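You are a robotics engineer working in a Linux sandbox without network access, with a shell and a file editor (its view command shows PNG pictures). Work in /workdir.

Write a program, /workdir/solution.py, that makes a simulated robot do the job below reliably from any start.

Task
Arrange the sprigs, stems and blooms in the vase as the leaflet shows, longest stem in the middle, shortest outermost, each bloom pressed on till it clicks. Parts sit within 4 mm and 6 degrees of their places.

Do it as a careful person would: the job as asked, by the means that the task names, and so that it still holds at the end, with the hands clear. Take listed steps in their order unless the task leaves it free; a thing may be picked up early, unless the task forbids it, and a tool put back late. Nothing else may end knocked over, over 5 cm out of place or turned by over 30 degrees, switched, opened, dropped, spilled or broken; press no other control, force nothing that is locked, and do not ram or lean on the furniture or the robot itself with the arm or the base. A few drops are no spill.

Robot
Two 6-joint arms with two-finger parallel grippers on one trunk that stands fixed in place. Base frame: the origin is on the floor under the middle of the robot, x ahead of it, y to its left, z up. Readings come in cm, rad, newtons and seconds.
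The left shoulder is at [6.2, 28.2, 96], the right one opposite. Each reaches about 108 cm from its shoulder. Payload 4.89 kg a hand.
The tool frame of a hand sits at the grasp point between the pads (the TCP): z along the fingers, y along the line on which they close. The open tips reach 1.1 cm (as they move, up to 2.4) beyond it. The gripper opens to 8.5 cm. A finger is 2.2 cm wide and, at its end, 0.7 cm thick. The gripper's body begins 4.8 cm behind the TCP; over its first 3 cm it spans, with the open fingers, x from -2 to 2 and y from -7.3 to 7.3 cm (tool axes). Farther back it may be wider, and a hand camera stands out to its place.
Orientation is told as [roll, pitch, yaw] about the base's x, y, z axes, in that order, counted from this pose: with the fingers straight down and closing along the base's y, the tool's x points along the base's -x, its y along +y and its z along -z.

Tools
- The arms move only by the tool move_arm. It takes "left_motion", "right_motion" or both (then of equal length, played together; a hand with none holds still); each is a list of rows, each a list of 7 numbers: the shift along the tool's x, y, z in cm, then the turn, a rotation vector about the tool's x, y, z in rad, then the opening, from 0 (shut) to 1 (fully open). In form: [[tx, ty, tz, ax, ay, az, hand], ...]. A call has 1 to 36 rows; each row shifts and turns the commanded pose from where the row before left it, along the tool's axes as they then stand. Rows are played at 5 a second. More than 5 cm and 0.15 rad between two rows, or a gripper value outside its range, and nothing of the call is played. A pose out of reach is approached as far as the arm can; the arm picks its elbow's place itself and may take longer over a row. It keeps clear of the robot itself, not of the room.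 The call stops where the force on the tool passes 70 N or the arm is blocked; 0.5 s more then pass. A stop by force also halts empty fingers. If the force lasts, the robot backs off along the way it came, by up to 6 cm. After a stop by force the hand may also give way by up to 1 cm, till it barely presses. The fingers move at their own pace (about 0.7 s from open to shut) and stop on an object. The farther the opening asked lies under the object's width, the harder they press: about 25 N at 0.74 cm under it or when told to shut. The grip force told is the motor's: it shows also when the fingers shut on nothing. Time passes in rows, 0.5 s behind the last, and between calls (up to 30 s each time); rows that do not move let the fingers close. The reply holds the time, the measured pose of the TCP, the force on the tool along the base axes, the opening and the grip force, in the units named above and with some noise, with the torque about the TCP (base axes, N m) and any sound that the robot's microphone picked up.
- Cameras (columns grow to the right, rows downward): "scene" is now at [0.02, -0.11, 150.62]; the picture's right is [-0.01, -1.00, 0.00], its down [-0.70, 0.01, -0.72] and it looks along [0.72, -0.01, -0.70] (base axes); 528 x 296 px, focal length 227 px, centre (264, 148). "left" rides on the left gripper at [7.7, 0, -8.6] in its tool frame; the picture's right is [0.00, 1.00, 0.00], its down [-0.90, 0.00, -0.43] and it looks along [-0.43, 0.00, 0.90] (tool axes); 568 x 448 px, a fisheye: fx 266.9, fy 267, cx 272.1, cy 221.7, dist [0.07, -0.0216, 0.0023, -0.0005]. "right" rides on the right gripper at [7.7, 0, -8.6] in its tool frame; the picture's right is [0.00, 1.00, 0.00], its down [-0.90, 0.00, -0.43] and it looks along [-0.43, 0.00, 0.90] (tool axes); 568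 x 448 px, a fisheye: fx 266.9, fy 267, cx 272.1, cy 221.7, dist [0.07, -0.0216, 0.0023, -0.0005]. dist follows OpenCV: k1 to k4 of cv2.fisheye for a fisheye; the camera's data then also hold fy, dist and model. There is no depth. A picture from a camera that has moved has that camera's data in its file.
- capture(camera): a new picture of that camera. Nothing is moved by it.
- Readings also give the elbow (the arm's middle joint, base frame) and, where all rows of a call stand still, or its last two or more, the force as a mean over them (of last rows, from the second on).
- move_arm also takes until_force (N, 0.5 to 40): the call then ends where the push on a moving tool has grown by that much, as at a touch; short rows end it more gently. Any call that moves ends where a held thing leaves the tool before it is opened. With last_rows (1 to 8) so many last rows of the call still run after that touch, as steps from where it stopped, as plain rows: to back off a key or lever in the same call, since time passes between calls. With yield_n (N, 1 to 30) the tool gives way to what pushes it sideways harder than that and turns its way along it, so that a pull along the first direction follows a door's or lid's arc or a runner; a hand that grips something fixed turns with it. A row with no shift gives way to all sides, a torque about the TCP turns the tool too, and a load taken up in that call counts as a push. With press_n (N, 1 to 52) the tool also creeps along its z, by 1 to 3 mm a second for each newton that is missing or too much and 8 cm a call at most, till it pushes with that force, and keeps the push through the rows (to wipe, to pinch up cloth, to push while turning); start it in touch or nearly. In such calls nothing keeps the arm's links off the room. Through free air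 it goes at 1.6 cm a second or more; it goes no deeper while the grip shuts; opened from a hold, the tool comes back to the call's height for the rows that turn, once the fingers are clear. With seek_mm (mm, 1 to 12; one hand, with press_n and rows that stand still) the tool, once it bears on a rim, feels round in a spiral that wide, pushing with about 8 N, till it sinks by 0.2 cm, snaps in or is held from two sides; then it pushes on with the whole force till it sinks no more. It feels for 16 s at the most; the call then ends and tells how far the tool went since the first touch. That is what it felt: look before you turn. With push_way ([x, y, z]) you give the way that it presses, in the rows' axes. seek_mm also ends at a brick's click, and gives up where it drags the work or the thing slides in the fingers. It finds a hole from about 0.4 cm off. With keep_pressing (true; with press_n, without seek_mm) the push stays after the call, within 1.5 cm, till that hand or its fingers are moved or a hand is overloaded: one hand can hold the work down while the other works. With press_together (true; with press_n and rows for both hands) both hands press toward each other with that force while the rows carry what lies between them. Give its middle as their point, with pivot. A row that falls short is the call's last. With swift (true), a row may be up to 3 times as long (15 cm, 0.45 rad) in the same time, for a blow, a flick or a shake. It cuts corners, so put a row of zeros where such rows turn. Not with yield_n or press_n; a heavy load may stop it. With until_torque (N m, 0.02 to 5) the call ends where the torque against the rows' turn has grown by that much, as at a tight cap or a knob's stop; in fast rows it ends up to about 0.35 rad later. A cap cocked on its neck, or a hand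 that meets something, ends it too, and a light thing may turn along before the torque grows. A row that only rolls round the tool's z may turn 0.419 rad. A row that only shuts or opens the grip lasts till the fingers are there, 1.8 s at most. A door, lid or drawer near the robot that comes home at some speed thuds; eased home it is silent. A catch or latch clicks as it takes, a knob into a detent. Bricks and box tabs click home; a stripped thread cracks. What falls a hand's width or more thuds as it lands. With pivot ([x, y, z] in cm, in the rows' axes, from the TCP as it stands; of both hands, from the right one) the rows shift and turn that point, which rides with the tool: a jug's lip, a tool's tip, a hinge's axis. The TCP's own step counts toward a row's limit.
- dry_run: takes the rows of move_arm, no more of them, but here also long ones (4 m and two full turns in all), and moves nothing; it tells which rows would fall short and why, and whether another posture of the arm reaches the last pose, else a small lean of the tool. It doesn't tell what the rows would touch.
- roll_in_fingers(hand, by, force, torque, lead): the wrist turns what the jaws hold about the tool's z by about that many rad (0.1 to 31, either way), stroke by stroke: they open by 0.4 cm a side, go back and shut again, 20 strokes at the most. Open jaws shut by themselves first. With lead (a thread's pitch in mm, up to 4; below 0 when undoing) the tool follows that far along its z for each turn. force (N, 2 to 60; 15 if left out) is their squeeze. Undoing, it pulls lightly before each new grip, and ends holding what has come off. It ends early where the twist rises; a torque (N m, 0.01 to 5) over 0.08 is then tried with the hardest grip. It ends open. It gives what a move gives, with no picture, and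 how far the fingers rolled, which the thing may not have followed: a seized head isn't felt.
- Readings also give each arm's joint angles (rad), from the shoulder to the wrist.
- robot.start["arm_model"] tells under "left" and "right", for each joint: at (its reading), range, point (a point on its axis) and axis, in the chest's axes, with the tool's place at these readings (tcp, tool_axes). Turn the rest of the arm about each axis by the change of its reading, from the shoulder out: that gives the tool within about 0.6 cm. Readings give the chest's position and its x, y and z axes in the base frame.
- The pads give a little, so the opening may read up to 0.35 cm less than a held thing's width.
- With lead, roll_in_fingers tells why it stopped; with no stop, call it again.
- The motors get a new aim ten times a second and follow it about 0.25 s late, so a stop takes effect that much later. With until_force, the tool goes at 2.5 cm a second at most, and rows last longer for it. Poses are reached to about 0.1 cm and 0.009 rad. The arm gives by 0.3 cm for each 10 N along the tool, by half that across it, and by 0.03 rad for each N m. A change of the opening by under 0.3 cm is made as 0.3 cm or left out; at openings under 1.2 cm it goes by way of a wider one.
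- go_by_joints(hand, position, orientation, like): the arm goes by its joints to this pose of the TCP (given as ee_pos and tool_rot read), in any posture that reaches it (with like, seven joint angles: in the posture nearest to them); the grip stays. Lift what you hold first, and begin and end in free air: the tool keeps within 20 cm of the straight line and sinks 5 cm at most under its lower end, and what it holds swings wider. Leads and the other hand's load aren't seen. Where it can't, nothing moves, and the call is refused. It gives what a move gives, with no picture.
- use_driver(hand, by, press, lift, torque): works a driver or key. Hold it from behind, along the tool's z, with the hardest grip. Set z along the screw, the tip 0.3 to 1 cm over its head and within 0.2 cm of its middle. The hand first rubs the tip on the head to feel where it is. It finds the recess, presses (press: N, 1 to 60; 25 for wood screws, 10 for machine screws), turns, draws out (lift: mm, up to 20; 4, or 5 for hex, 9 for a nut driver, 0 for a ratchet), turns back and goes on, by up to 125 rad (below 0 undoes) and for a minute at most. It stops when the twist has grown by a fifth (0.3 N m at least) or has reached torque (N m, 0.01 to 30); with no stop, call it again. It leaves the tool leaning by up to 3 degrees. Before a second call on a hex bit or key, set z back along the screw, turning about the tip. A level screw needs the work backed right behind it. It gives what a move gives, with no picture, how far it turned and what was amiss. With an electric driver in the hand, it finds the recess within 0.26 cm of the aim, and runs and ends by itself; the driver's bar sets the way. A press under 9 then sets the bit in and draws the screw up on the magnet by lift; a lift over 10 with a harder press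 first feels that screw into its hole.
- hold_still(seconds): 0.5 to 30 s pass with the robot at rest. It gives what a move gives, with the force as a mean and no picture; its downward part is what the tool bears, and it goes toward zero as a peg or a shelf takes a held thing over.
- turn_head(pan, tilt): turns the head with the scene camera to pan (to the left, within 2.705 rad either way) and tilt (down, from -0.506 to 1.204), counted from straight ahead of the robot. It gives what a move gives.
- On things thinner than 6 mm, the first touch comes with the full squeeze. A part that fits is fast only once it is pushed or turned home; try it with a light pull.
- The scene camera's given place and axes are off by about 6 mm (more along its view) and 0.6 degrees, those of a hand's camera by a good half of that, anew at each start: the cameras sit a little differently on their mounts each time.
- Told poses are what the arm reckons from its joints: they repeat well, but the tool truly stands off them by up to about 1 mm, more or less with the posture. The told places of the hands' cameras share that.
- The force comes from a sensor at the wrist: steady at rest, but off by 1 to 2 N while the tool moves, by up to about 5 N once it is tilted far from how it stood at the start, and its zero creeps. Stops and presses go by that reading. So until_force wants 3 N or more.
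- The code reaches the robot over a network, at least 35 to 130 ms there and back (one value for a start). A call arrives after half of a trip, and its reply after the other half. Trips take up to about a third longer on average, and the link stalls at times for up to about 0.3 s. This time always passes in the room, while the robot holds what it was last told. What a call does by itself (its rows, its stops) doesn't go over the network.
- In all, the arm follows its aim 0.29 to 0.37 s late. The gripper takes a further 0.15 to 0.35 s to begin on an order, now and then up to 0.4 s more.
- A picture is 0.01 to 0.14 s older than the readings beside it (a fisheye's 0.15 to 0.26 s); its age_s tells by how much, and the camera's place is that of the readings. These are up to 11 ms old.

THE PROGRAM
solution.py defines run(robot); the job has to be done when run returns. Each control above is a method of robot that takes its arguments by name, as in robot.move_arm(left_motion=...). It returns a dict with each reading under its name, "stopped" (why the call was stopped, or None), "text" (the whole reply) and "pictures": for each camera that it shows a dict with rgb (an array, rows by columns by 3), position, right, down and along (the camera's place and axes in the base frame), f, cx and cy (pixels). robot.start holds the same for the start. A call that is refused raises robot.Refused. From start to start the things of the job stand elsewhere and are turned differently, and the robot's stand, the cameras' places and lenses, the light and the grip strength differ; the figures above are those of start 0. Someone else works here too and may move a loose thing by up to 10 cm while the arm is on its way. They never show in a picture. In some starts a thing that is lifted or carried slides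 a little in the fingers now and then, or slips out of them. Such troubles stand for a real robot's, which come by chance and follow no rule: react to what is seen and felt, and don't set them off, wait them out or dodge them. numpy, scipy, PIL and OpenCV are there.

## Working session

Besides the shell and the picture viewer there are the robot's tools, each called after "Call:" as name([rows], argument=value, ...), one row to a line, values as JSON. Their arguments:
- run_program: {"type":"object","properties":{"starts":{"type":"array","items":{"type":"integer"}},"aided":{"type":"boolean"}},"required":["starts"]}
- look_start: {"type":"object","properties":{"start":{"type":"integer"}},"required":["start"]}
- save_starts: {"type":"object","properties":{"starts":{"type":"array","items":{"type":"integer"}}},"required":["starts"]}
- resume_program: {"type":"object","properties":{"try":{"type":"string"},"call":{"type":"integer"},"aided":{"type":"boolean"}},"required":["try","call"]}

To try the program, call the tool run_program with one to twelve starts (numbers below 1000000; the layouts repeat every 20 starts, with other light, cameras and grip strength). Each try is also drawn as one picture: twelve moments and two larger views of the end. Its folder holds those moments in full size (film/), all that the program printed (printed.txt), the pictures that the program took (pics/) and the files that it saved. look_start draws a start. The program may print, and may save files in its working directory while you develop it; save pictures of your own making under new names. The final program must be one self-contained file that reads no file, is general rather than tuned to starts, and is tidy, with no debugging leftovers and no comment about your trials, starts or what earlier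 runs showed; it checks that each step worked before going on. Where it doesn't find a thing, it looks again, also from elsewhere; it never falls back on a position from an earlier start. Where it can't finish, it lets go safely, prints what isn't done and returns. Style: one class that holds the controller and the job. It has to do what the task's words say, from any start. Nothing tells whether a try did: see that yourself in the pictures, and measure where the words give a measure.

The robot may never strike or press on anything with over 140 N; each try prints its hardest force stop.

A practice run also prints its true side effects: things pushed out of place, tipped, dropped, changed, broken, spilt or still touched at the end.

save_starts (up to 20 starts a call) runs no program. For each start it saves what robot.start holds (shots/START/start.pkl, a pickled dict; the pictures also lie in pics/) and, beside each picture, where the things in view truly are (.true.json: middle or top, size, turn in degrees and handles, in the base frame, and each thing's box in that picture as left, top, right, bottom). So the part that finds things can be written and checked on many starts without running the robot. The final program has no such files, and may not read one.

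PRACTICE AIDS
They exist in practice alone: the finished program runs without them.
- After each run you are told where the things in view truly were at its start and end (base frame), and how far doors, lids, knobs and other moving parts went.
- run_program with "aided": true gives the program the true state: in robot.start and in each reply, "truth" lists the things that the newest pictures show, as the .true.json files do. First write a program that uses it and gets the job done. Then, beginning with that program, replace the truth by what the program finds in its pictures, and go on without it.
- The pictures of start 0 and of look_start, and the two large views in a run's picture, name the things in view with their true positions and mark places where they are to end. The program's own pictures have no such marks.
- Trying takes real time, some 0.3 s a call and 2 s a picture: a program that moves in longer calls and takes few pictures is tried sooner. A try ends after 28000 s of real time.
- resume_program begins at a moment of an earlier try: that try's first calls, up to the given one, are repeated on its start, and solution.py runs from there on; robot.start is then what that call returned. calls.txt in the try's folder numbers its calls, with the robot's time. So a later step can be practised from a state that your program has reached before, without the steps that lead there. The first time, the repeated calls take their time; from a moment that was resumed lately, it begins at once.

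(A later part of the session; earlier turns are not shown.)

```bash
cd /workdir && cat src/70_plan*
```

```text
    # ---------------------------------------------------------------- planning grips

    @staticmethod
    def width(part):
        return 4.82 if part.kind == "bloom" else 2.6 if part.by_leaves else 2 * ROD_RADIUS

    def grips(self, part):
        """Ways to hold a part, as its poses in the tool's frame, how awkward each is and how insecure."""
        slants = np.radians(np.arange(-120, 121, 15))
        if part.kind == "bloom":
            height, slant, depth = combinations([2.7], np.radians(np.arange(-165, 181, 15)), (0.6, 1.1))
            cost = np.where(np.abs(slant) < 1.7, 0.8 * np.abs(slant) + 0.3 * (1.1 - depth), np.inf)
        elif part.by_leaves:
            height, slant, depth = combinations((8.6, 9.1, 9.6), slants, (1.2, 1.7, 2.1, 2.5))
            cost = np.abs(np.cos(slant)) + 0.5 * depth + 0.5 * np.abs(height - 9.1)
        elif part.kind == "sprig":
            height, slant, depth = combinations((1.3, 2.2, 3.2, 4.0, 4.6, 5.2), slants, (1.2, 1.8, 2.1))
            cost = 0 * depth
        else:
            middle = part.length / 2
            heights = 2.0, middle - 2, middle + 2, part.length - 2.6, part.length - 1.8
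            height, slant, depth = combinations(heights, slants, (1.3, 1.8, 2.15))
            cost = 0.5 * np.abs(slant)
        axes = turn(np.outer(slant, LEFT)) * [-1, 1, -1]
        grips = pose(axes, depth[:, None] * UP - height[:, None] * axes[:, :, 2])
        balls = np.array([self.part_balls(part, grip) for grip in grips])
        hand = self.hand_balls(self.width(part) + JAW_PLAY * part.by_leaves)
        free = self.between(balls, hand) > -0.12
        insecure = np.interp(depth, (1.3, 1.8, 2.1), (0, 0.4, 3)) * (not part.by_leaves)
        if part.kind == "sprig" and not part.by_leaves:
            insecure += 5 * np.maximum(0.3 - self.between(balls[:, -3:], hand), 0)
        return grips[free], cost[free], insecure[free]

    @staticmethod
    def around(frame, grips, count=24):
        """The tool's poses on a part, for each grip and each turn about the part's axis."""
        turns = pose(turn(np.outer(np.arange(count) * 2 * np.pi / count, UP)))
        return frame @ turns @ np.linalg.inv(grips)[:, None]

    def stage_costs(self, hand, part, stages):
        """What it costs to pass through stages (tool poses, finger gap, least clearance, clearance wished)."""
        shape = stages[0][0].shape[:-2]
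        joints = [self.inverse(hand, tools) for tools, *_ in stages]
        steady = np.abs(np.array(joints) - joints[0]).max((0, 2)) < 1.0
        cost = np.where(steady, self.strain(joints[0]), np.inf)
        for (_, gap, least, wished), angles in zip(stages, joints):
            live = np.isfinite(cost)
            if live.any():
                balls = self.arm_balls(hand, angles[live], gap, load=False)
                room = self.from_things(balls, [part])
                far = np.minimum(self.from_things(balls[:, LINKS], [part]), self.from_things(balls[:, BODY], [part]))
                tight = 2 * np.maximum(wished - room, 0) + 8 * np.maximum(0.12 - room, 0)
                stretch = np.maximum(0.55 - angles[live, 2], 0)
                cost[live] += np.where((room > least) & (far > 0.8), tight + stretch, np.inf)
        return cost.reshape(shape)

    def best_hand(self, part, stages, extra):
        """The least cost of such stages with an extra cost for each pose, the hand, and the index of the pose."""
        tools, options = stages[0][0], []
        for hand in HANDS:
            far = np.nan_to_num(np.abs(self.inverse(hand, tools) - self.joints(hand)).max(1)).reshape(tools.shape[:-2])
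            costs = self.stage_costs(hand, part, stages) + extra + 0.2 * far
            options.append((costs.min(), hand, np.unravel_index(costs.argmin(), costs.shape)))
        return min(options)

    @staticmethod
    def backed(tools, by):
        return shifted(tools, -by * tools[..., :3, 2])

    def pick_costs(self, hand, part, grips):
        tools = self.around(part.frame, grips, 48)
        closed, opened = self.width(part), self.width(part) + JAW_PLAY
        return tools, self.stage_costs(hand, part, [
            (tools, closed, -0.12, 0.3), (tools, opened, -0.18, 0.5), (self.backed(tools, 2.5), opened, 0.1, 0.6),
            (self.backed(tools, APPROACH), opened, 0.6, 1.0), (shifted(tools, 2 * UP), closed, 0.0, 0.3),
            (shifted(tools, LIFT * UP), closed, 0.3, 0.5)])

    def put_costs(self, hand, part, grips, mouth, count=24):
        """The tool's poses that bring a part to its mouth, and their costs."""
        tools = self.around(mouth, grips, count)
        closed, opened = self.width(part), self.width(part) + JAW_PLAY / 2
        stages = [(shifted(tools, rise * UP), closed, 0.15, 0.7) for rise in np.linspace(-STROKES[part.kind], HOVER, 4)]
        stages += [(self.backed(stages[0][0], back), opened, 0.1, 0.7) for back in (0, 2.5, APPROACH)]
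        crossing = np.maximum(tools[..., 1, 2] * (1 if hand == "left" else -1), 0)
        return tools, self.stage_costs(hand, part, stages) + 1.5 * crossing

    def meetings(self, part, giving, takings):
        """The taker's poses in the giver's frame for each of its grips, and how far the hands keep apart."""
        relative = self.around(giving, takings, 12)
        closed, opened = self.hand_balls(self.width(part)), self.hand_balls(self.width(part) + JAW_PLAY)
        flat = relative.reshape(-1, 4, 4)
        room = np.full(len(flat), np.inf)
        for taker, back, giver in ((opened, 0, opened), (opened, 2.5, closed), (opened, APPROACH, closed),
                                   (closed, 0, opened - [0, 0, 2.5, 0]), (closed, 0, opened - [0, 0, APPROACH, 0])):
            live = room > 0.3
            places = carry(self.backed(flat[live], back), taker[:, :3])
            balls = np.concatenate([places, np.broadcast_to(taker[:, 3:], places.shape[:2] + (1,))], -1)
            room[live] = np.minimum(room[live], self.between(balls, giver))
        return relative, room.reshape(relative.shape[:2])

    def takings(self, part, giving, grips, put_costs):
        """The best poses, in the giver's frame, for a hand that takes a part over to put it, and their costs."""
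        best = np.argsort(put_costs)[:min(np.isfinite(put_costs).sum(), 60)]
        relative, room = self.meetings(part, giving, grips[best])
        costs = np.where(room > 0.3, put_costs[best, None] + 2 * np.maximum(1 - room, 0), np.inf).ravel()
        best = np.argsort(costs)[:min(np.isfinite(costs).sum(), 40)]
        return relative.reshape(-1, 4, 4)[best], costs[best]

    def meeting_place(self, giver, part, relative, costs):
        """A posture for the giver, low over the table, in which the other hand reaches one of the relative poses."""
        count = 9000
        places = self.random.uniform([62, -20, self.table + 12], [92, 32, self.table + 32], (count, 3))
        tools = pose(Rotation.random(count, random_state=self.random).as_matrix(), places)
        middles = on_axis(tools @ part.in_hand, part.length / 2)
        giving = self.inverse(giver, tools)
        leaving = self.inverse(giver, self.backed(tools, APPROACH))
        usable = np.isfinite(giving[:, 0] + leaving[:, 0]) & (self.over_table(middles) > 2)
        tools, giving, middles = tools[usable], giving[usable], middles[usable]
        takers = tools[:, None] @ relative
        taking, waiting = (self.inverse(OTHER[giver], poses).reshape(len(tools), -1, 6)
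                           for poses in (takers, self.backed(takers, APPROACH)))
        shadows = np.c_[middles[:, :2], np.tile([self.table + 1, 0], (len(middles), 1))]
        over_vase = self.from_box(shadows, *self.boxes()[-1]) < 7
        place_costs = self.strain(giving) + 0.2 * np.abs(giving - self.joints(giver)).max(1)
        place_costs += 0.03 * (middles[:, 2] - self.table) + 0.7 * over_vase
        total = costs + self.strain(taking) + place_costs[:, None]
        total[~(np.abs(taking - waiting).max(-1) < 1)] = np.inf
        for index in np.argsort(total, axis=None)[:min(np.isfinite(total).sum(), 1500)]:
            row, column = np.unravel_index(index, total.shape)
            arms = self.arm_balls(giver, giving[row]), self.arm_balls(OTHER[giver], waiting[row, column], FULL_GAP / 3)
            if all(self.from_things(arm)[0] > 2 * MARGIN for arm in arms) and self.links_apart(*arms)[0] > 2 * MARGIN:
                return giving[row]
        return None

    def plan_pick(self, part):
        """The cheapest way to a part's place: its cost, and the hand and the tool's pose that pick the part."""
        grips, awkward, insecure = self.grips(part)
        part.grips, part.put_costs, picks = grips, {}, []
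        for hand in HANDS:
            part.put_costs[hand] = awkward + insecure
            if not part.by_leaves:
                part.put_costs[hand] += self.put_costs(hand, part, grips, self.mouth_of(part))[1].min(1)
            tools, costs = self.pick_costs(hand, part, grips)
            costs += insecure[:, None] + self.random.uniform(0, 0.05, costs.shape)
            picks += [(row.min(), hand, index, tools[index, row.argmin()]) for index, row in enumerate(costs)]
        direct = [(cost + part.put_costs[hand][index], hand, tool) for cost, hand, index, tool in picks]
        best = min(direct, key=lambda way: way[0])
        for cost, hand, index, tool in sorted(picks, key=lambda pick: pick[0])[:30]:
            onward = part.put_costs[OTHER[hand]]
            if cost + HAND_OVER_COST + onward.min() < best[0] - 0.1:
                cost += HAND_OVER_COST + self.takings(part, grips[index], grips, onward)[1].min(initial=np.inf)
                best = min(best, (cost, hand, tool), key=lambda way: way[0])
        return best
```

```bash
cd /workdir && cat src/80_job* src/99_run*
```

```text
    # ---------------------------------------------------------------- picking and handing over

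    def fingers_on(self, hand, part):
        """Whether a hand's shut fingers stand as far apart as a part is wide."""
        return (3.9 if part.kind == "bloom" else 0.17) < self.gap(hand) < self.width(part) + 0.45 + part.by_leaves

    def holds(self, hand):
        """Whether a hand still has its part. One that has slipped out is noted as lost."""
        part = self.held[hand]
        if part and not self.fingers_on(hand, part):
            log('   LOST', part.name, self.gap(hand))
            self.release(hand)
        return self.held[hand] is not None

    def frame_held(self, hand):
        return self.tool(hand) @ self.held[hand].in_hand

    def close_on(self, hand, part, tool):
        """Moves the open hand to a pose, or down to what lies just under it, and shuts it. Tells if it has the part."""
        self.slide(hand, tool, 1.0, until_force=7)
        if norm((self.tool(hand) - tool)[:3, 3]) < 0.6:
            if self.from_fixtures(self.arm_balls(hand, self.joints(hand), load=False))[0] < 0.25:
                self.slide(hand, shifted(self.tool(hand), -0.5 * UP), 0.06, until_force=TOUCH_FORCE)
            self.set_gap(hand, 0)
            if self.fingers_on(hand, part):
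                return True
            self.set_gap(hand, self.width(part) + JAW_PLAY)
        self.withdraw(hand)
        return False

    def take_hold(self, hand, part, frame):
        """Takes note of a part that the fingers have shut on and so brought into their middle."""
        in_hand, flat = np.linalg.inv(self.tool(hand)) @ frame, np.array([1.0, 0.0, 1.0])
        if part.kind == "bloom":
            part.in_hand = shifted(in_hand, -on_axis(in_hand, CUP_MIDDLE)[1] * LEFT)
        else:
            part.in_hand = line_frame(in_hand[:3, 3] * flat, unit(in_hand[:3, 2] * flat))
        self.held[hand] = part

    def withdraw(self, hand):
        self.slide(hand, self.backed(self.tool(hand), APPROACH), 1.2)

    def release(self, hand):
        """Opens a hand, well clear of the leaves if there is room. Its part's place is unknown afterwards."""
        part, gap = self.held[hand], self.width(self.held[hand]) + JAW_PLAY / 2
        for wider in (1.9, 2.6, 3.3, 4.0) * (part.kind == "sprig"):
            stages = [(self.backed(self.tool(hand)[None], back), wider, 0.3, 0) for back in (0, 2.5, APPROACH)]
            if np.isfinite(self.stage_costs(hand, part, stages)[0]):
                gap = max(gap, wider)
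        self.set_gap(hand, gap)
        part.last_seen = on_axis(self.frame_held(hand), part.length / 2)
        self.held[hand] = part.in_hand = None

    def pick(self, part):
        """Picks up a part, or a like one that lies better. Gives the hand that has it, or None."""
        alike = [other for other in self.loose() if other.name == part.name and other.frame is not None]
        alike.sort(key=lambda other: -on_axis(other.frame, other.length)[2])
        for other in alike:
            part.frame, other.frame = other.frame, part.frame
            cost, hand, tool = self.plan_pick(part)
            log('PLAN', part.name, part.frame[:3, 3], part.frame[:3, 2], cost, hand, tool[:3, 3], tool[:3, 2])
            if np.isfinite(cost):
                break
            part.frame, other.frame = other.frame, part.frame
        else:
            return None
        self.set_gap(hand, self.width(part) + JAW_PLAY)
        if not self.bring_to(hand, self.backed(tool, APPROACH)) or self.forget_moved([self.take(hand)], [part]):
            return None
        frame = part.frame
        self.forget(part)
        if not self.close_on(hand, part, tool):
            return None
        self.take_hold(hand, part, frame)
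        self.slide(hand, shifted(self.tool(hand), LIFT * UP), 1.2)
        return hand

    def hand_over(self, giver):
        """Passes a part to the other hand, in a grip with which that hand can put it."""
        part, taker = self.held[giver], OTHER[giver]
        relative, costs = self.takings(part, part.in_hand, part.grips, part.put_costs[taker])
        place = self.meeting_place(giver, part, relative, costs) if len(costs) else None
        if place is None or not self.bring(giver, place):
            return False
        frame = self.frame_held(giver)
        points = on_axis(frame, np.linspace(0, STALK if part.kind == "sprig" else part.length, 8))
        views = self.look(taker, points, 2, (-10, 15, 40, 65), (15, 21), axis=frame[:3, 2])
        frame = self.measure_held(views, giver)
        log('   hand-over', self.frame_held(giver)[:3, 2:].T.ravel(), None if frame is None else frame[:3, 2:].T.ravel())
        if frame is not None:
            part.in_hand = np.linalg.inv(self.tool(giver)) @ frame
            relative, costs = self.takings(part, part.in_hand, part.grips, part.put_costs[taker])
        if not self.holds(giver) or not len(costs):
            return False
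        opened, tools = self.width(part) + JAW_PLAY, self.tool(giver) @ relative
        stages = [(self.backed(tools, back), opened, 1, 2) for back in (0, APPROACH)]
        costs = costs + self.stage_costs(taker, part, stages)
        live = np.isfinite(costs)
        arms = self.arm_balls(taker, self.inverse(taker, tools[live])), self.arm_balls(giver, self.joints(giver))
        costs[live] += np.where(self.links_apart(*arms) > MARGIN, 0, np.inf)
        tool = tools[costs.argmin()]
        waiting = self.inverse(taker, self.backed(tool, APPROACH))[0]
        self.set_gap(taker, opened)
        if not np.isfinite(costs.min()) or not self.travel({taker: waiting}):
            return False
        if not self.close_on(taker, part, tool):
            tried = np.linalg.inv(tool) @ self.frame_held(giver)
            part.put_costs[taker] += 3 * (norm((part.grips - tried)[:, :3, 3]) < 1)
            return False
        self.take_hold(taker, part, self.frame_held(giver))
        self.held[giver] = None
        self.set_gap(giver, opened)
        self.withdraw(giver)
        self.set_gap(giver, IDLE_GAP)
        return True

    def lay_down(self, hand):
        """Lays a held part on a free spot of the table from which it can be picked up again."""
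        part, options = self.held[hand], []
        for _ in range(400):
            heading = turn(self.random.uniform(0, 2 * np.pi) * UP) @ AHEAD
            axis = unit(heading + {"sprig": 0.2, "stem": 0.0, "bloom": self.random.choice([0.8, 99])}[part.kind] * UP)
            frame = line_frame(np.r_[self.random.uniform([62, -35], [100, 45]), self.table + 0.7], axis)
            shadow = self.part_balls(part, frame) * [1, 1, 0, 1] + [0, 0, self.table + BOARD_TOP, 0]
            room = min(self.between(shadow[None], self.standing_balls())[0], self.over_table(shadow).min(),
                       *(self.from_box(shadow, *box).min() for box in self.boxes()))
            if room > 1.5:
                tools = self.around(frame, part.in_hand[None])[0]
                costs = self.stage_costs(hand, part, [(shifted(tools, rise * UP), self.width(part) + JAW_PLAY, 0.1, 0.4)
                                                      for rise in (0, LIFT)])
                if np.isfinite(costs.min()):
                    cost = costs.min() - 0.5 * min(room, 5) + 0.05 * shadow[:, 0].max()
                    options.append([cost, tools[costs.argmin()], frame])
        options = sorted(options, key=lambda option: option[0])[:6]
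        for option in options:
            laid = changed(part, frame=shifted(option[2], -0.3 * UP), by_leaves=False)
            option[0] += min(self.plan_pick(laid)[0], 9)
        log('LAY', [(round(o[0], 1), o[2][:2, 3]) for o in options])
        for _, tool, _ in sorted(options, key=lambda option: option[0]):
            if self.holds(hand) and self.bring_to(hand, shifted(tool, LIFT * UP)):
                self.slide(hand, shifted(tool, -UP), 0.5, until_force=4)
                break
        if self.held[hand]:
            self.release(hand)
            self.withdraw(hand)

    def move_aside(self, sprig):
        """Takes a sprig by its leaves and lays it where the fingers can get at its stalk."""
        sprig.by_leaves = True
        hand = self.pick(sprig)
        if hand:
            self.lay_down(hand)
        sprig.by_leaves = False

    # ---------------------------------------------------------------- putting

    def hover(self, hand, mouth, avoided=()):
        """Brings a held part over a mouth, with the tool turned away from the avoided poses if it can."""
        part = self.held[hand]
        tools, costs = (array[0] for array in self.put_costs(hand, part, part.in_hand[None], mouth, 48))
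        joints = self.inverse(hand, shifted(tools, HOVER * UP))
        costs += 0.1 * np.nan_to_num(np.abs(joints - self.joints(hand)).max(1))
        for tool in avoided:
            costs += 3 * (turn_between(tools, tool) < 0.7)
        log('HOVER', hand, costs.min())
        return bool(np.isfinite(costs.min())) and self.bring(hand, joints[costs.argmin()])

    def foot_points(self, hand):
        """The points of a held part that a camera has to see to measure its foot."""
        top = {"sprig": STALK, "stem": 6.0, "bloom": 1.0}[self.held[hand].kind]
        return on_axis(self.frame_held(hand), np.linspace(0, top, 5))

    def measure_foot(self, views, hand):
        """Finds exactly how the foot of a held part lies in the hand. Tells whether the views show it."""
        part, expected = self.held[hand], self.frame_held(hand)
        if part.kind == "bloom":
            frame = self.measure_bloom(views, part.name, expected, neck_needed=True)
        else:
            frame = self.align_rod(views, expected, (0.3, 6.0), [(0.0, 1)], 0.0, hand)
        log('AIM', len(views), 'expected', expected[:3, 2:].T.ravel(), 'seen', None if frame is None else frame[:3, 2:].T.ravel())
        if frame is not None:
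            part.in_hand = np.linalg.inv(self.tool(hand)) @ frame
        return frame is not None

    def measure_stem(self, views, stem, bare):
        """Finds how a placed stem stands, following it up from its hole. Tells whether the views show it."""
        top, place = stem.length - PIN, self.place_of(stem)
        views = self.screened(views, [part for part in self.parts if part.hole != stem.hole and part.kind != "sprig"])
        frame = self.align_rod(views, place, (HOLE_DEPTH + 0.3, top - 0.3), [], reaches=[(0.45, 0.3 + LEAN * top)])
        if frame is not None:
            ends, needed = ([(top, -1)], top) if bare else ([], None)
            frame = self.align_rod(views, frame, (top - 5.6, top - 0.3), ends, needed, reaches=[0.5])
        log('   stem', None if frame is None else (frame[:3, 2], on_axis(frame, stem.length) - on_axis(self.place_of(stem), stem.length), on_axis(frame, 4) - on_axis(place, 4)))
        if frame is None or angle(frame[:3, 2], UP) > 1.6 * LEAN or norm(on_axis(frame - place, HOLE_DEPTH)[:2]) > 0.6:
            return False
        stem.frame = frame
        return True

    def aim(self, hand, foot=True, place=True):
        """Measures the foot of a held part, its place, or both in the same views. Tells whether that worked."""
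        part, views = self.held[hand], []
        stem = self.stem_of(part) if part.kind == "bloom" else None
        marks = np.outer([-3, -2, -1], UP) if stem else 0.6 * np.array([AHEAD, -AHEAD, LEFT, -LEFT])
        points = np.vstack([carry(self.mouth_of(part), marks)] * place + [self.foot_points(hand)] * foot)
        for _ in range(2):
            views += self.look(OTHER[hand], points, 2, (-8, 5, 18) if stem else (20, 32, 45), (12, 16, 21),
                               axis=UP, without=[stem], apart=1.1, beside=views)
            if not self.holds(hand) or len(views) < 2:
                break
            if foot and not self.measure_foot(views, hand):
                continue
            if not place or (self.measure_stem(views, stem, True) if stem else self.refine_vase(views, part.hole)):
                return True
        return False

    def aim_apart(self, hand, avoided):
        """Measures a held part in the open, then its place, and brings it back there. Tells whether that worked."""
        log('APART')
        x, y, _ = self.vase[:3, 3]
        aside = pose(position=[min(x, 76), y + (12 if hand == "left" else -12), self.table + 27])
        if not (self.holds(hand) and self.hover(hand, aside) and self.aim(hand, place=False)):
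            return False
        if not self.aim(hand, foot=False):
            self.follow_vase()
            return False
        return self.hover(hand, self.mouth_of(self.held[hand]), avoided)

    def lined_up(self, hand, frame):
        """The tool's pose that gives the held part a frame's foot and axis with the least turn."""
        now = self.frame_held(hand)
        goal = pose(swing(now[:3, 2], frame[:3, 2]) @ now[:3, :3], frame[:3, 3])
        return goal @ np.linalg.inv(self.held[hand].in_hand)

    def height_over(self, hand, mouth):
        return (self.frame_held(hand) - mouth)[:3, 3] @ mouth[:3, 2]

    def move_to_height(self, hand, mouth, height, step, **options):
        """Moves a held part along a mouth's axis till its foot is so high over it. Tells whether the way was free."""
        goal = shifted(self.tool(hand), (height - self.height_over(hand, mouth)) * mouth[:3, 2])
        return self.slide(hand, goal, step, **options)

    def enter(self, hand):
        """Lowers a part into its hole or onto its pin, feeling round if it meets the rim. Tells whether it is in."""
        part = self.held[hand]
        if part.kind == "bloom":
            stem = self.stem_of(part)
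            mouth = stem.frame @ pose(position=stem.length * UP)
            spacing, step, deepest, force = 0.13, 0.08, 1.15, TOUCH_FORCE
        else:
            mouth = self.mouth_of(part)
            spacing, step, deepest, force = 0.2, 0.15, 0.9, ROD_FORCE
        tool, axis = self.lined_up(hand, mouth), mouth[:3, 2]
        _, cost = self.put_costs(hand, part, part.in_hand[None], tool @ part.in_hand, 1)
        if angle(self.frame_held(hand)[:3, 2], axis) > 0.25 or not np.isfinite(cost.min()):
            return False
        self.park(OTHER[hand])
        if not self.holds(hand) or not self.slide(hand, shifted(tool, HOVER * axis), 0.7):
            return False
        offsets = np.vstack([np.zeros(3), turn(np.outer([0, 3, 1, 4, 2, 5], np.pi / 3 * UP))[:, :, 0]]) * spacing
        for offset in offsets:
            if not self.settle(hand, shifted(tool, offset + 0.35 * axis), part.in_hand[:3, 3]):
                break
            free = self.move_to_height(hand, mouth, -deepest, step, until_force=force)
            depth = -self.height_over(hand, mouth)
            log('   ENTER', offset, free, round(depth, 2))
            if not self.holds(hand):
                return False
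            if part.kind == "bloom" and not free and depth > 0.33:
                return True
            if part.kind != "bloom" and depth > 0.5:
                self.move_to_height(hand, mouth, -STROKES[part.kind], 0.3, until_force=force)
                if self.height_over(hand, mouth) < -1.6:
                    return True
            self.move_to_height(hand, mouth, 0.35, 0.4)
            if depth > 0.5:
                break
        self.slide(hand, shifted(self.tool(hand), HOVER * axis), 0.7)
        return False

    def press(self, hand):
        """Sets the stem upright under the held bloom and presses the bloom on."""
        stem = self.stem_of(self.held[hand]).frame
        upright = pose(swing(stem[:3, 2], UP) @ stem[:3, :3], stem[:3, 3])
        self.slide(hand, upright @ np.linalg.inv(stem) @ self.tool(hand), 0.2, rest=1)
        self.slide(hand, shifted(self.tool(hand), -1.6 * UP), 0.1, until_force=PRESS_FORCE)

    def push_home(self, bloom):
        """Pushes a bloom that sits on its pin home with the tips of the shut fingers, and listens for its click."""
        for views in self.look_round(on_axis(bloom.frame, CUP_MIDDLE)[None], (30, 50), (16, 21), [bloom]):
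            frame = self.measure_bloom(views, bloom.name, bloom.frame)
            if frame is not None:
                break
        else:
            return
        slants = np.radians([-50, -35, -20, 0, 20, 35, 50])
        axes = turn(np.outer(slants, LEFT)) * [-1, 1, -1]
        corners = self.tip_reach(0) * UP + 0.9 * np.outer(np.sign(slants), AHEAD)
        grips = pose(axes, corners - (bloom.length - CUP_MIDDLE) * axes[:, :, 2])
        tools = self.around(pose(position=on_axis(frame, CUP_MIDDLE)), grips)
        cost, hand, best = self.best_hand(bloom, [(shifted(tools, rise * UP), 0.0, 0.1, 1.0) for rise in (-1, 3)],
                                          np.abs(slants)[:, None])
        log('PUSH', hand, cost, slants[best[0]], frame[:3, 2:].T.ravel())
        self.set_gap(hand, 0)
        self.clicked = False
        if np.isfinite(cost) and self.bring_to(hand, shifted(tools[best], 3 * UP)):
            self.slide(hand, shifted(tools[best], 0.6 * UP), 0.5, until_force=5)
            self.slide(hand, shifted(self.tool(hand), -3.4 * UP), 0.1, until_force=PUSH_FORCE)
            self.slide(hand, shifted(self.tool(hand), 4 * UP), 0.6)
        bloom.clicked = self.clicked
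        self.set_gap(hand, IDLE_GAP)

    def finish(self, hand):
        """Presses a bloom home, lets go of the part, and checks that it stays in its place."""
        part, self.clicked = self.held[hand], False
        if part.kind == "bloom":
            self.press(hand)
        self.release(hand)
        self.withdraw(hand)
        part.placed, part.clicked, part.frame = True, self.clicked, self.place_of(part)
        share = self.agreement([self.take(hand)], part, part.frame, LEAN)
        self.set_gap(hand, IDLE_GAP)
        log('   FINISH', part.name, self.clicked, share)
        if not share > 0.8:
            self.inspect([part])
        if part.placed and part.kind == "bloom":
            self.perfect(part)

    def deliver(self, hand):
        """Brings a held part to its place, by way of the other hand if need be."""
        avoided, failed_hand_overs = [], 0
        for _ in range(9):
            if not self.holds(hand) or failed_hand_overs == 4:
                break
            if not self.hover(hand, self.mouth_of(self.held[hand]), avoided):
                if self.holds(hand) and self.hand_over(hand):
                    hand, avoided = OTHER[hand], []
                else:
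                    failed_hand_overs += 1
                continue
            hovering = self.tool(hand)
            if not (self.aim(hand) or self.aim_apart(hand, avoided)):
                avoided.append(hovering)
            elif self.enter(hand):
                return self.finish(hand)
        if self.holds(hand):
            self.lay_down(hand)

    # ---------------------------------------------------------------- standing flowers upright

    def lean_of(self, bloom):
        """The level offset of a placed bloom from its place, or None if the cameras can't tell.

        The stem has little play in its hole, so a share of the offset seen there is the cameras' error.
        """
        stem = self.stem_of(bloom)
        heights = np.outer([stem.length - SOCKET + bloom.length / 2, HOLE_DEPTH / 2], UP)
        for second_look in (False, True):
            points = on_axis(self.place_of(stem), stem.length - np.arange(2, 6.5))
            for views in self.look_round(points, (0, 12, 25), (14, 19), [stem, bloom]):
                if self.measure_stem(views, stem, False):
                    at_bloom, in_hole = carry(stem.frame - self.place_of(stem), heights) * [1, 1, 0]
                    return at_bloom - 0.4 * in_hole
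            if not second_look:
                self.follow_vase()
        return None

    def plan_nudge(self, bloom, lean):
        """The hand, and its tool's last pose and way, that best push a leaning bloom back between two finger tips.

        The push ends over the stem's foot, less what earlier pushes of this kind were off.
        """
        slants = np.radians([-60, -40, -20, -3, 3, 20, 40, 60])
        axes, sides = turn(np.outer(slants, LEFT)) * [-1, 1, -1], np.sign(slants)[:, None]
        corners = self.tip_reach(NUDGE_GAP) * UP - np.outer(np.where(np.abs(slants) < 0.1, 1.0, 0.88), AHEAD) * sides
        ways = sides * axes[:, :, 0]
        grips = pose(axes, corners + np.sqrt(CUP_RADIUS ** 2 - NUDGE_GAP ** 2 / 4) * ways - 2.4 * axes[:, :, 2])
        lever = (self.stem_of(bloom).length - HOLE_DEPTH - SOCKET + bloom.length / 2) / HOLE_DEPTH
        foot = unit(lean) * max(HOLE_PLAY - (norm(lean) - HOLE_PLAY) / lever, -HOLE_PLAY)
        tools = self.around(shifted(self.place_of(bloom), foot), grips, 36)
        ways = (tools[..., :3, :3] @ ways[:, None, :, None])[..., 0]
        stages = [(shifted(tools, -back * ways), NUDGE_GAP, 0.3, 0.8) for back in (0, NUDGE_RUN)]
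        cost, hand, best = self.best_hand(bloom, stages, 3 * np.minimum(angle(ways, -unit(lean)), 0.6))
        off = sum(0.12 * side for used, way, side in bloom.misses[-6:] if used == hand and way @ ways[best] > 0.5)
        log('NUDGE', hand, cost, 'awry', angle(ways, -unit(lean))[best], ways[best], tools[best][:3, 2], foot, off)
        return (hand, shifted(tools[best], -np.clip(off, -0.3, 0.3)), ways[best]) if np.isfinite(cost) else None

    def tip(self, bloom, lean, toward):
        """Takes hold of a leaning bloom and leaves it leaning toward another side."""
        grips, awkward, _ = self.grips(bloom)
        foot, middle = self.place_of(self.stem_of(bloom))[:3, 3], on_axis(self.place_of(bloom), bloom.length / 2)
        tools = self.around(shifted(self.place_of(bloom), lean), grips)
        rotation = swing(unit(middle + lean - foot), unit(middle + 0.55 * toward - foot))
        tipping, opened = pose(rotation, foot - rotation @ foot), self.width(bloom) + JAW_PLAY
        stages = [(self.backed(poses, back), opened, 0.1, 0.7)
                  for poses in (tools, tipping @ tools) for back in (0, APPROACH)]
        cost, hand, best = self.best_hand(bloom, stages, awkward[:, None])
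        tool = tools[best]
        log('TIP', hand, cost, tool[:3, 2])
        self.set_gap(hand, opened)
        if np.isfinite(cost) and self.bring_to(hand, self.backed(tool, APPROACH)) and self.close_on(hand, bloom, tool):
            self.slide(hand, tipping @ self.tool(hand), 0.2, until_force=5)
            self.set_gap(hand, opened)
            self.withdraw(hand)
        self.set_gap(hand, IDLE_GAP)

    def nudge(self, hand, tool, way):
        """Moves two finger tips slowly along a way to a pose, and back."""
        self.set_gap(hand, NUDGE_GAP)
        start = shifted(tool, -NUDGE_RUN * way)
        if self.bring_to(hand, start) and self.settle(hand, shifted(tool, -1.2 * way)):
            self.slide(hand, tool, 0.06, rest=6, until_force=5)
            self.slide(hand, shifted(start, -way), 0.3)
        self.set_gap(hand, IDLE_GAP)

    def stand_up(self, bloom):
        """Nudges a flower that leans in its hole till it stands upright on its foot. Tells whether it was touched."""
        pushes = []
        while True:
            lean = self.lean_of(bloom)
            log('LEAN', bloom.name, lean, tr(self, bloom.name), self.place_of(bloom)[:2, 3])
            bloom.upright = lean is not None and norm(lean) < UPRIGHT + 0.03 * bloom.upright
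            if bloom.upright or lean is None:
                break
            bloom.misses += [(*push, unit(lean)) for push in pushes[-1:]]
            if len(pushes) == 4 or not (plan := self.plan_nudge(bloom, lean)):
                break
            hand, tool, way = plan
            if angle(way, -unit(lean)) > 0.6:
                self.tip(bloom, lean, -way)
            self.nudge(hand, tool, way)
            pushes.append((hand, way))
        return bool(pushes)

    def perfect(self, bloom):
        """Sees to it that a placed bloom has clicked and stands upright. Tells whether it had to be touched."""
        touched = not bloom.clicked
        for _ in range(2):
            if not bloom.clicked:
                self.push_home(bloom)
        return self.stand_up(bloom) or touched

    # ---------------------------------------------------------------- the job

    def inspect(self, parts):
        """Looks at placed parts from several sides, and takes those that aren't there for lost."""
        for second_look in (False, True):
            points = np.array([on_axis(self.place_of(part), part.length - 2.5) for part in parts])
            *_, views = self.look_round(points, (20, 35, 50), (20, 27), self.parts)
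            for part in parts: log('   INSPECT', part.name, self.agreement(views, part, self.place_of(part), LEAN))
            missing = [part for part in parts if self.agreement(views, part, self.place_of(part), LEAN) < 0.6]
            if not missing or second_look:
                break
            self.follow_vase()
        for part in missing:
            self.forget(part)

    def do_step(self, part):
        """Tries several times to bring a part to its place. Tells whether it is there."""
        for attempt in range(8):
            if part.placed or self.state["time"] > PATIENCE:
                break
            lost = [other for other in self.loose() if other.frame is None and other.last_seen is not None]
            if lost or part.frame is None:
                self.search([other.last_seen for other in lost[:2]])
                for other in lost:
                    other.last_seen = None
            hand = self.pick(part)
            if hand:
                self.deliver(hand)
            elif part.kind == "sprig" and (part.frame is not None or attempt % 3 == 2):
                self.move_aside(part)
            if not part.placed and part.frame is not None:
                self.forget(part)
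            for hand in HANDS:
                self.set_gap(hand, IDLE_GAP)
        return part.placed

    def arrange(self):
        """Does the leaflet's steps, then goes over the whole arrangement till nothing in it needs a touch."""
        for _ in range(6):
            finished = all(self.do_step(part) for part in self.parts)
            placed = [part for part in self.parts if part.placed]
            touched = [self.perfect(part) for part in placed if part.kind == "bloom" and self.stem_of(part).placed]
            if placed:
                self.inspect(placed)
            if not finished or (not any(touched) and all(part.placed for part in placed)):
                break

    def run(self):
        if self.explore():
            self.arrange()
        for hand in HANDS:
            self.park(hand)
        undone = []
        for part in self.parts:
            if not part.placed:
                undone.append(f"a {part.name} {part.kind} isn't in its place")
            elif part.kind == "bloom" and not (part.clicked and part.upright):
                undone.append(f"the {part.name} bloom " + ("may lean" if part.clicked else "didn't click"))
        print("Not done: " + "; ".join(undone) if undone else "All parts are in their places.")
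def run(robot):
    FlowerArranger(robot).run()
```

```bash
cd /workdir && cat src/30_cam* src/60_track*
```

```text
    # ---------------------------------------------------------------- cameras

    @staticmethod
    def told_frame(picture):
        axes = Rotation.from_matrix(np.c_[picture["right"], picture["down"], picture["along"]])
        return pose(axes.as_matrix(), picture["position"])

    @staticmethod
    def lens_pixels(lens, local):
        """Where points given in a fisheye camera's frame appear in its picture."""
        off_axis = np.hypot(local[..., 0], local[..., 1]) + 1e-9
        theta = np.minimum(np.arctan2(off_axis, local[..., 2]), 1.5)
        scale = theta * np.polyval([*lens["dist"][::-1], 1], theta ** 2) / off_axis
        return local[..., :2] * scale[..., None] * [lens["f"], lens["fy"]] + [lens["cx"], lens["cy"]]

    def pixels(self, view, points):
        return self.lens_pixels(view.lens, (points - view.frame[:3, 3]) @ view.frame[:3, :3])

    @staticmethod
    def rays(view, pixels):
        lens = view.lens
        flat = (pixels - np.array([lens["cx"], lens["cy"]])) / [lens["f"], lens["fy"]]
        radius = theta = norm(flat)[..., None]
        for _ in range(6):
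            theta = radius / np.polyval([*lens["dist"][::-1], 1], theta ** 2)
        return np.concatenate([unit(flat) * np.sin(theta), np.cos(theta)], -1) @ view.frame[:3, :3].T

    def sample(self, view, image, points):
        """The values of an image of this view at a two-dimensional array of points."""
        at = self.pixels(view, points).astype(np.float32)
        return cv2.remap(image, at[..., 0], at[..., 1], cv2.INTER_LINEAR)

    def take(self, hand):
        """A new view of a hand's camera."""
        return self.make_view(hand, self.robot.capture(camera=hand)["pictures"][hand])

    def make_view(self, hand, picture):
        """A picture with neutral things made grey, its camera's frame, and the balls that block its sight."""
        rgb = picture["rgb"].astype(np.float32)
        brightest = rgb.max(-1)
        neutral = rgb[(brightest > 60) & (brightest < 245) & (rgb.min(-1) > 0.72 * brightest)]
        if len(neutral):
            rgb /= np.median(neutral / neutral.mean(-1, keepdims=True), axis=0)
        told = self.told_frame(picture)
        return SimpleNamespace(
            hand=hand, lens=picture, rgb=rgb, told=told, frame=told @ self.lens_fix[hand],
            green=rgb @ np.float32([-0.6, 1, -0.4]), labels=self.label(rgb), outside={},
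            screens=np.vstack([self.arm_balls(hand, self.joints(hand), load=False)[0, :-4], self.screen(OTHER[hand])]))

    def screen(self, hand):
        """The balls with which an arm blocks the other hand's sight; the slit between shut fingers counts as closed."""
        return self.arm_balls(hand, self.joints(hand), self.gap(hand) * (self.gap(hand) > 1), load=False)[0]

    @staticmethod
    def label(rgb):
        """Each pixel's index in COLOURS, or -1."""
        hue, saturation, value = np.moveaxis(cv2.cvtColor(cv2.GaussianBlur(rgb, (0, 0), 0.8), cv2.COLOR_RGB2HSV), -1, 0)
        hues, tolerances, saturations = np.float32(list(COLOURS.values())).T
        off = np.abs((hue[..., None] - hues + 180) % 360 - 180)
        nearest = off.argmin(-1)
        fits = (off.min(-1) < tolerances[nearest]) & (saturation > saturations[nearest]) & (saturation * value > 9)
        return np.where(fits, nearest, -1).astype(np.int8)

    def boxed_off(self, eyes, points):
        """For each eye and each point: whether a board or the vase lies between them."""
        hidden = np.zeros(eyes.shape[:-1] + points.shape[:-1], bool)
        for frame, half in self.boxes()[1:]:
            start = carry(np.linalg.inv(frame), eyes)[..., None, :]
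            way = carry(np.linalg.inv(frame), points) - start + 1e-9
            near, far = np.sort([(side * (half - 0.15) - start) / way for side in (-1, 1)], axis=0)
            hidden = hidden | (near.max(-1).clip(0) < far.min(-1).clip(max=1))
        return hidden

    @staticmethod
    def blocked(eyes, points, balls):
        """For each eye and each point: whether one of the balls lies between them."""
        sight = points - eyes[..., None, :]
        far = norm(sight)[..., None]
        centres = balls[..., :3] - eyes[..., None, :]
        along = (sight / far) @ np.swapaxes(centres, -1, -2)
        reach = (centres ** 2).sum(-1) - balls[..., 3] ** 2
        return np.any((along > 0) & (along < far) & (along ** 2 > reach[..., None, :]), -1)

    @staticmethod
    def in_picture(lens, at, border=6):
        height, width = lens["rgb"].shape[:2]
        inside = np.all((at > border) & (at < [width - border, height - border]), -1)
        return inside & (norm(at - [lens["cx"], lens["cy"]]) < 1.1 * lens["f"] - border)

    def open_to(self, view, points):
        """Which points lie in the picture and are hidden neither by the robot nor by a box."""
        eye, seen = view.frame[:3, 3], self.in_picture(view.lens, self.pixels(view, points))
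        seen[seen] = ~self.blocked(eye, points[seen], view.screens) & ~self.boxed_off(eye, points[seen])
        return seen

    def screened(self, views, parts):
        """The views, with what lies behind these parts taken for hidden."""
        balls = [self.part_balls(part, part.frame) for part in parts if part.frame is not None]
        return [changed(view, screens=np.vstack([view.screens] + balls)) for view in views]

    def viewpoints(self, hand, points, elevations, ranges, without):
        """Free postures in which a hand's camera faces the points, its places there, and how clear its sight is."""
        azimuth, elevation, far, aside, roll = combinations(
            np.radians(np.arange(0, 360, 15)), np.radians(elevations), ranges, (0.05, 0.4),
            np.radians([-120, -90, -60, -30, 0, 30, 60, 90, 120, 180]))
        sight = -np.c_[np.cos(elevation) * np.cos(azimuth), np.cos(elevation) * np.sin(azimuth), np.sin(elevation)]
        right = np.c_[np.sin(azimuth), -np.cos(azimuth), 0 * azimuth]
        axes = np.stack([right, np.cross(sight, right), sight], -1)
        axes = axes @ turn(np.outer(roll, UP)) @ turn(np.outer(-aside, AHEAD))
        cameras = pose(axes, points.mean(0) - far[:, None] * sight)
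        joints = self.inverse(hand, cameras @ np.linalg.inv(self.mount[hand] @ self.lens_fix[hand]))
        keep = np.all((joints > JOINT_LOW + 0.12) & (joints < JOINT_HIGH - 0.12), axis=1)
        joints, cameras = joints[keep], cameras[keep]
        own, eyes, other = self.arm_balls(hand, joints), cameras[:, :3, 3], OTHER[hand]
        lens = self.lens[hand]
        seen = self.in_picture(lens, self.lens_pixels(lens, carry(np.linalg.inv(cameras), points)), 25)
        seen &= ~self.blocked(eyes, points, own[:, :-4] + [0, 0, 0, 0.15])
        seen &= ~self.blocked(eyes, points, self.screen(other))
        seen &= ~self.blocked(eyes, points, self.standing_balls(without))
        seen &= ~self.boxed_off(eyes, points)
        keep = seen.mean(1) >= 0.5
        from_other = self.between(own[keep], self.arm_balls(other, self.joints(other))[0]) - 0.5
        keep[keep] = np.minimum(self.from_things(own[keep]), from_other) > MARGIN + 0.4
        joints, eyes, seen = joints[keep], eyes[keep], seen[keep]
        cluttered = self.blocked(eyes, 2 * points - eyes[:, None], self.standing_balls(without) + [0, 0, 0, 0.4])
        return joints, eyes, (seen * (1 - 0.4 * cluttered)).mean(1)

    def look(self, hand, points, count, elevations, ranges, axis=None, without=(), apart=0.9, beside=()):
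        """Pictures of the points from several sides, or sides of an axis, other than those of the views beside."""
        joints, eyes, seen = self.viewpoints(hand, points, elevations, ranges, without)
        middle = points.mean(0)
        cost = 6 * (1 - seen) + 0.05 * norm(eyes - middle) + self.strain(joints)
        cost += self.random.uniform(0, 0.3, len(cost))
        flatten = np.eye(3)
        if axis is not None:
            endwise = np.abs(unit(eyes - middle) @ axis)
            cost += np.where(endwise < 0.85, 2 * endwise ** 2, np.inf)
            flatten -= np.outer(axis, axis)
        sights, views = unit((eyes - middle) @ flatten), []
        for _ in range(count + 6):
            if len(views) == count or not np.isfinite(cost).any():
                break
            total = cost + 0.5 * np.abs(joints - self.joints(hand)).max(1)
            for view in [*beside, *views]:
                sine = norm(np.cross(sights, unit((view.frame[:3, 3] - middle) @ flatten)))
                total += 6 * np.maximum(apart - np.arcsin(sine.clip(0, 1)), 0)
            best = total.argmin()
            if self.travel({hand: joints[best]}, rest=2, effort=50):
                views.append(self.take(hand))
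                cost += np.maximum(1 - np.abs(joints[:, 5] - joints[best, 5]), 0) * (count > 3)
            else:
                cost += 3 * np.maximum(1 - angle(unit(eyes - middle), unit(eyes[best] - middle)) / 0.8, 0)
            cost[np.abs(joints - joints[best]).max(1) < 0.3] = np.inf
        return views

    def look_round(self, points, elevations, ranges, without):
        """Gives views of upright things from several sides: first those of the nearer hand, then those of both."""
        views = []
        for hand in sorted(HANDS, key=lambda hand: norm(self.tool(hand)[:3, 3] - points[0])):
            self.park(OTHER[hand])
            views += self.look(hand, points, 2, elevations, ranges, axis=UP, without=without, apart=1.1, beside=views)
            yield views

    # ---------------------------------------------------------------- keeping track of the parts

    def loose(self):
        """The parts that are neither placed nor held."""
        return [part for part in self.parts if not part.placed and part.in_hand is None]

    def agreement(self, views, part, frame, lean=0.0):
        """The share of a part's points that the views show in its colour; NaN if too few are in sight."""
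        fits = []
        blooms = [other for other in self.parts if other.kind == "bloom" and other is not part]
        for view in self.screened(views, blooms):
            if part.kind == "bloom":
                middle = on_axis(frame, CUP_MIDDLE)
                sight = line_frame(middle, unit(middle - view.frame[:3, 3]))[:3, :3]
                normals = turn(np.outer(np.arange(12) * np.pi / 6, UP))[:, :, 0] @ sight.T
                points = middle + 0.8 * (self.cup_points(frame, normals) - middle)
            else:
                points = on_axis(frame, np.arange(0.4, part.length - (1.8 if part.kind == "sprig" else 1.2), 0.5))
            gaps = self.beyond(view, part.name if part.kind == "bloom" else "green", points)
            usable = self.open_to(view, points) & np.isfinite(gaps) & (norm(points - view.frame[:3, 3]) < 38)
            fits += list((gaps < 0.12 + lean * (points[:, 2] - self.table - 4.5))[usable])
        return np.mean(fits) if len(fits) >= 5 else np.nan

    def pin_first(self, views, frame, name):
        """A stem's frame, turned round if its pale pin is at the other end; None if the views don't tell."""
        green = LENGTHS[name] - PIN
        frames = frame, line_frame(on_axis(frame, green), -frame[:3, 2])
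        marks = []
        for option in frames:
            axis, ridges = option[:3, 2], []
            middles = on_axis(option, green + np.linspace(0.35, 0.75, 5))
            for view in views:
                sight = middles[2] - view.frame[:3, 3]
                if norm(sight) < 40 and abs(unit(sight) @ axis) < 0.7 and self.open_to(view, middles).all():
                    across = np.outer([-0.55, -0.4, -0.06, 0.06, 0.4, 0.55], unit(np.cross(axis, sight)))
                    patch = self.sample(view, view.rgb, middles[:, None] + across)
                    left, core, right = patch.reshape(5, 3, 2, 3).mean((0, 2))
                    steps = np.array([core - left, core - right]) @ np.array([[0.05, 0.05, 0.05], [0.5, 0.5, -1]]).T
                    ridges.append(np.maximum(steps.min(0), -steps.max(0)).clip(0).sum())
            marks.append(np.mean(ridges) if len(ridges) >= 2 else np.nan)
        log('   pin', name, np.array(marks))
        return frames[np.argmax(marks)] if np.max(marks) > 1.8 * np.min(marks) + 0.7 else None

    def measure_held(self, views, hand):
        """The frame of a held part as the views show it, or None."""
        part = self.held[hand]
        if part.kind == "bloom":
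            return self.measure_bloom(views, part.name, self.frame_held(hand))
        return self.measure_rod(views, self.frame_held(hand), part.name, hand)

    @staticmethod
    def forget(part):
        """Takes a part for lost near its last place."""
        part.placed, part.last_seen, part.frame = False, on_axis(part.frame, part.length / 2), None

    def forget_moved(self, views, parts):
        """Forgets the places of those parts that the views show not to be there. Tells whether there were any."""
        moved = [part for part in parts if part.frame is not None and self.agreement(views, part, part.frame) < 0.7]
        for part in moved:
            log('   moved', part.name, part.frame[:3, 3], self.agreement(views, part, part.frame))
            self.forget(part)
        return bool(moved)

    def identify(self, views):
        """Finds missing parts in the views. Gives the places of things that the views leave in doubt."""
        missing = [part for part in self.loose() if part.frame is None]
        found = [(part.name, self.spot_bloom(views, part.name)) for part in missing if part.kind == "bloom"]
        if any(part.kind != "bloom" for part in missing):
            found += self.spot_rods(views)
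        doubtful, unclear = [], []
        for name, rough in found:
            if rough is None:
                continue
            part = next((part for part in missing if part.name == name and part.frame is None), None)
            if part is None:
                unclear.append(on_axis(rough, 3))
                continue
            frame = rough if part.kind == "bloom" else self.measure_rod(views, rough, name)
            if frame is not None and part.kind == "stem":
                frame = self.pin_first(views, frame, name)
            log('   found', name, rough[:3, 3], rough[:3, 2], None if frame is None else (frame[:3, 3], frame[:3, 2], self.agreement(views, part, frame)))
            if frame is None or not self.agreement(views, part, frame) > 0.8:
                doubtful.append(on_axis(rough, 3))
            elif part.kind == "bloom" and frame[2, 2] > 0.97:
                part.frame = line_frame(on_axis(frame, CUP_MIDDLE) - CUP_MIDDLE * UP, UP)
            else:
                part.frame = frame
        return doubtful + unclear[:2] * any(part.frame is None and part.kind != "bloom" for part in missing)

    def look_over(self, spot, half, count=3):
        """Views from above of a square of the table, taken by the hand on that side."""
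        square = np.array([[-1, -1, 0], [-1, 1, 0], [1, -1, 0], [1, 1, 0], [0, 0, 0]])
        corners = half * square + [*spot[:2], self.table + 1]
        points = np.vstack([corners, corners + 0.6 * half * UP])
        hands = HANDS if spot[1] > 4 else HANDS[::-1]
        for hand in hands:
            if not self.held[hand] and self.park(OTHER[hand]):
                ranges = 16 + half, 20 + half
                views = self.look(hand, points, count, (45, 60, 80), ranges, without=self.parts, apart=0.7)
                if len(views) > count / 2:
                    return views
        return []

    def search(self, spots, views=()):
        """Looks at the spots, then over the whole table, till the places of all loose parts are known."""
        views, doubtful, tried = list(views), [], np.zeros((1, 3))
        middles = [self.vase[:3, 3]] + [board[0][0][:3, 3] for board in self.boards.values()]
        further = middles + [middle + by for middle in middles for by in (16 * AHEAD, 0.5 * (middle - middles[0]))
                             if np.any(by)]
        spots = list(spots)
        self.unexplored = max(self.unexplored, LYING)
        for _ in range(14):
            doubtful = [spot for spot in doubtful if (distances(spot[None], tried) < 3).sum() < 2]
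            if spots or not doubtful:
                if not spots + further:
                    break
                new = self.look_over((spots or further).pop(0), 12)
            else:
                tried = np.vstack([tried, doubtful[0]])
                new = self.look_over(doubtful[0], 5)
            if new:
                self.forget_moved(new, self.loose())
                views = views[-18:] + new
            if views and not spots:
                self.spot_boards(views)
                doubtful = self.identify(views)
                if all(part.frame is not None for part in self.loose()):
                    break
        self.unexplored = 0.0

    def explore(self):
        """Finds the vase, the boards, the leaflet and the parts. Tells whether the job can begin."""
        for hand in HANDS:
            self.set_gap(hand, IDLE_GAP)
        views = self.find_vase() or self.find_vase()
        if not views:
            return False
        leaflet_found = False
        for ahead, aside in ((5, 28), (14, 22), (-4, 36)):
            for side in (-1, 1):
                views += self.look_over(self.vase[:3, 3] + [ahead, side * aside, 0], 12, 2)
            boards_found = self.spot_boards(views)
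            leaflet_found = leaflet_found or self.spot_leaflet(views)
            if boards_found and leaflet_found:
                break
        if boards_found:
            self.search([self.boards[name][0][0][:3, 3] for name in ("stems", "blooms")], views)
        return boards_found
```

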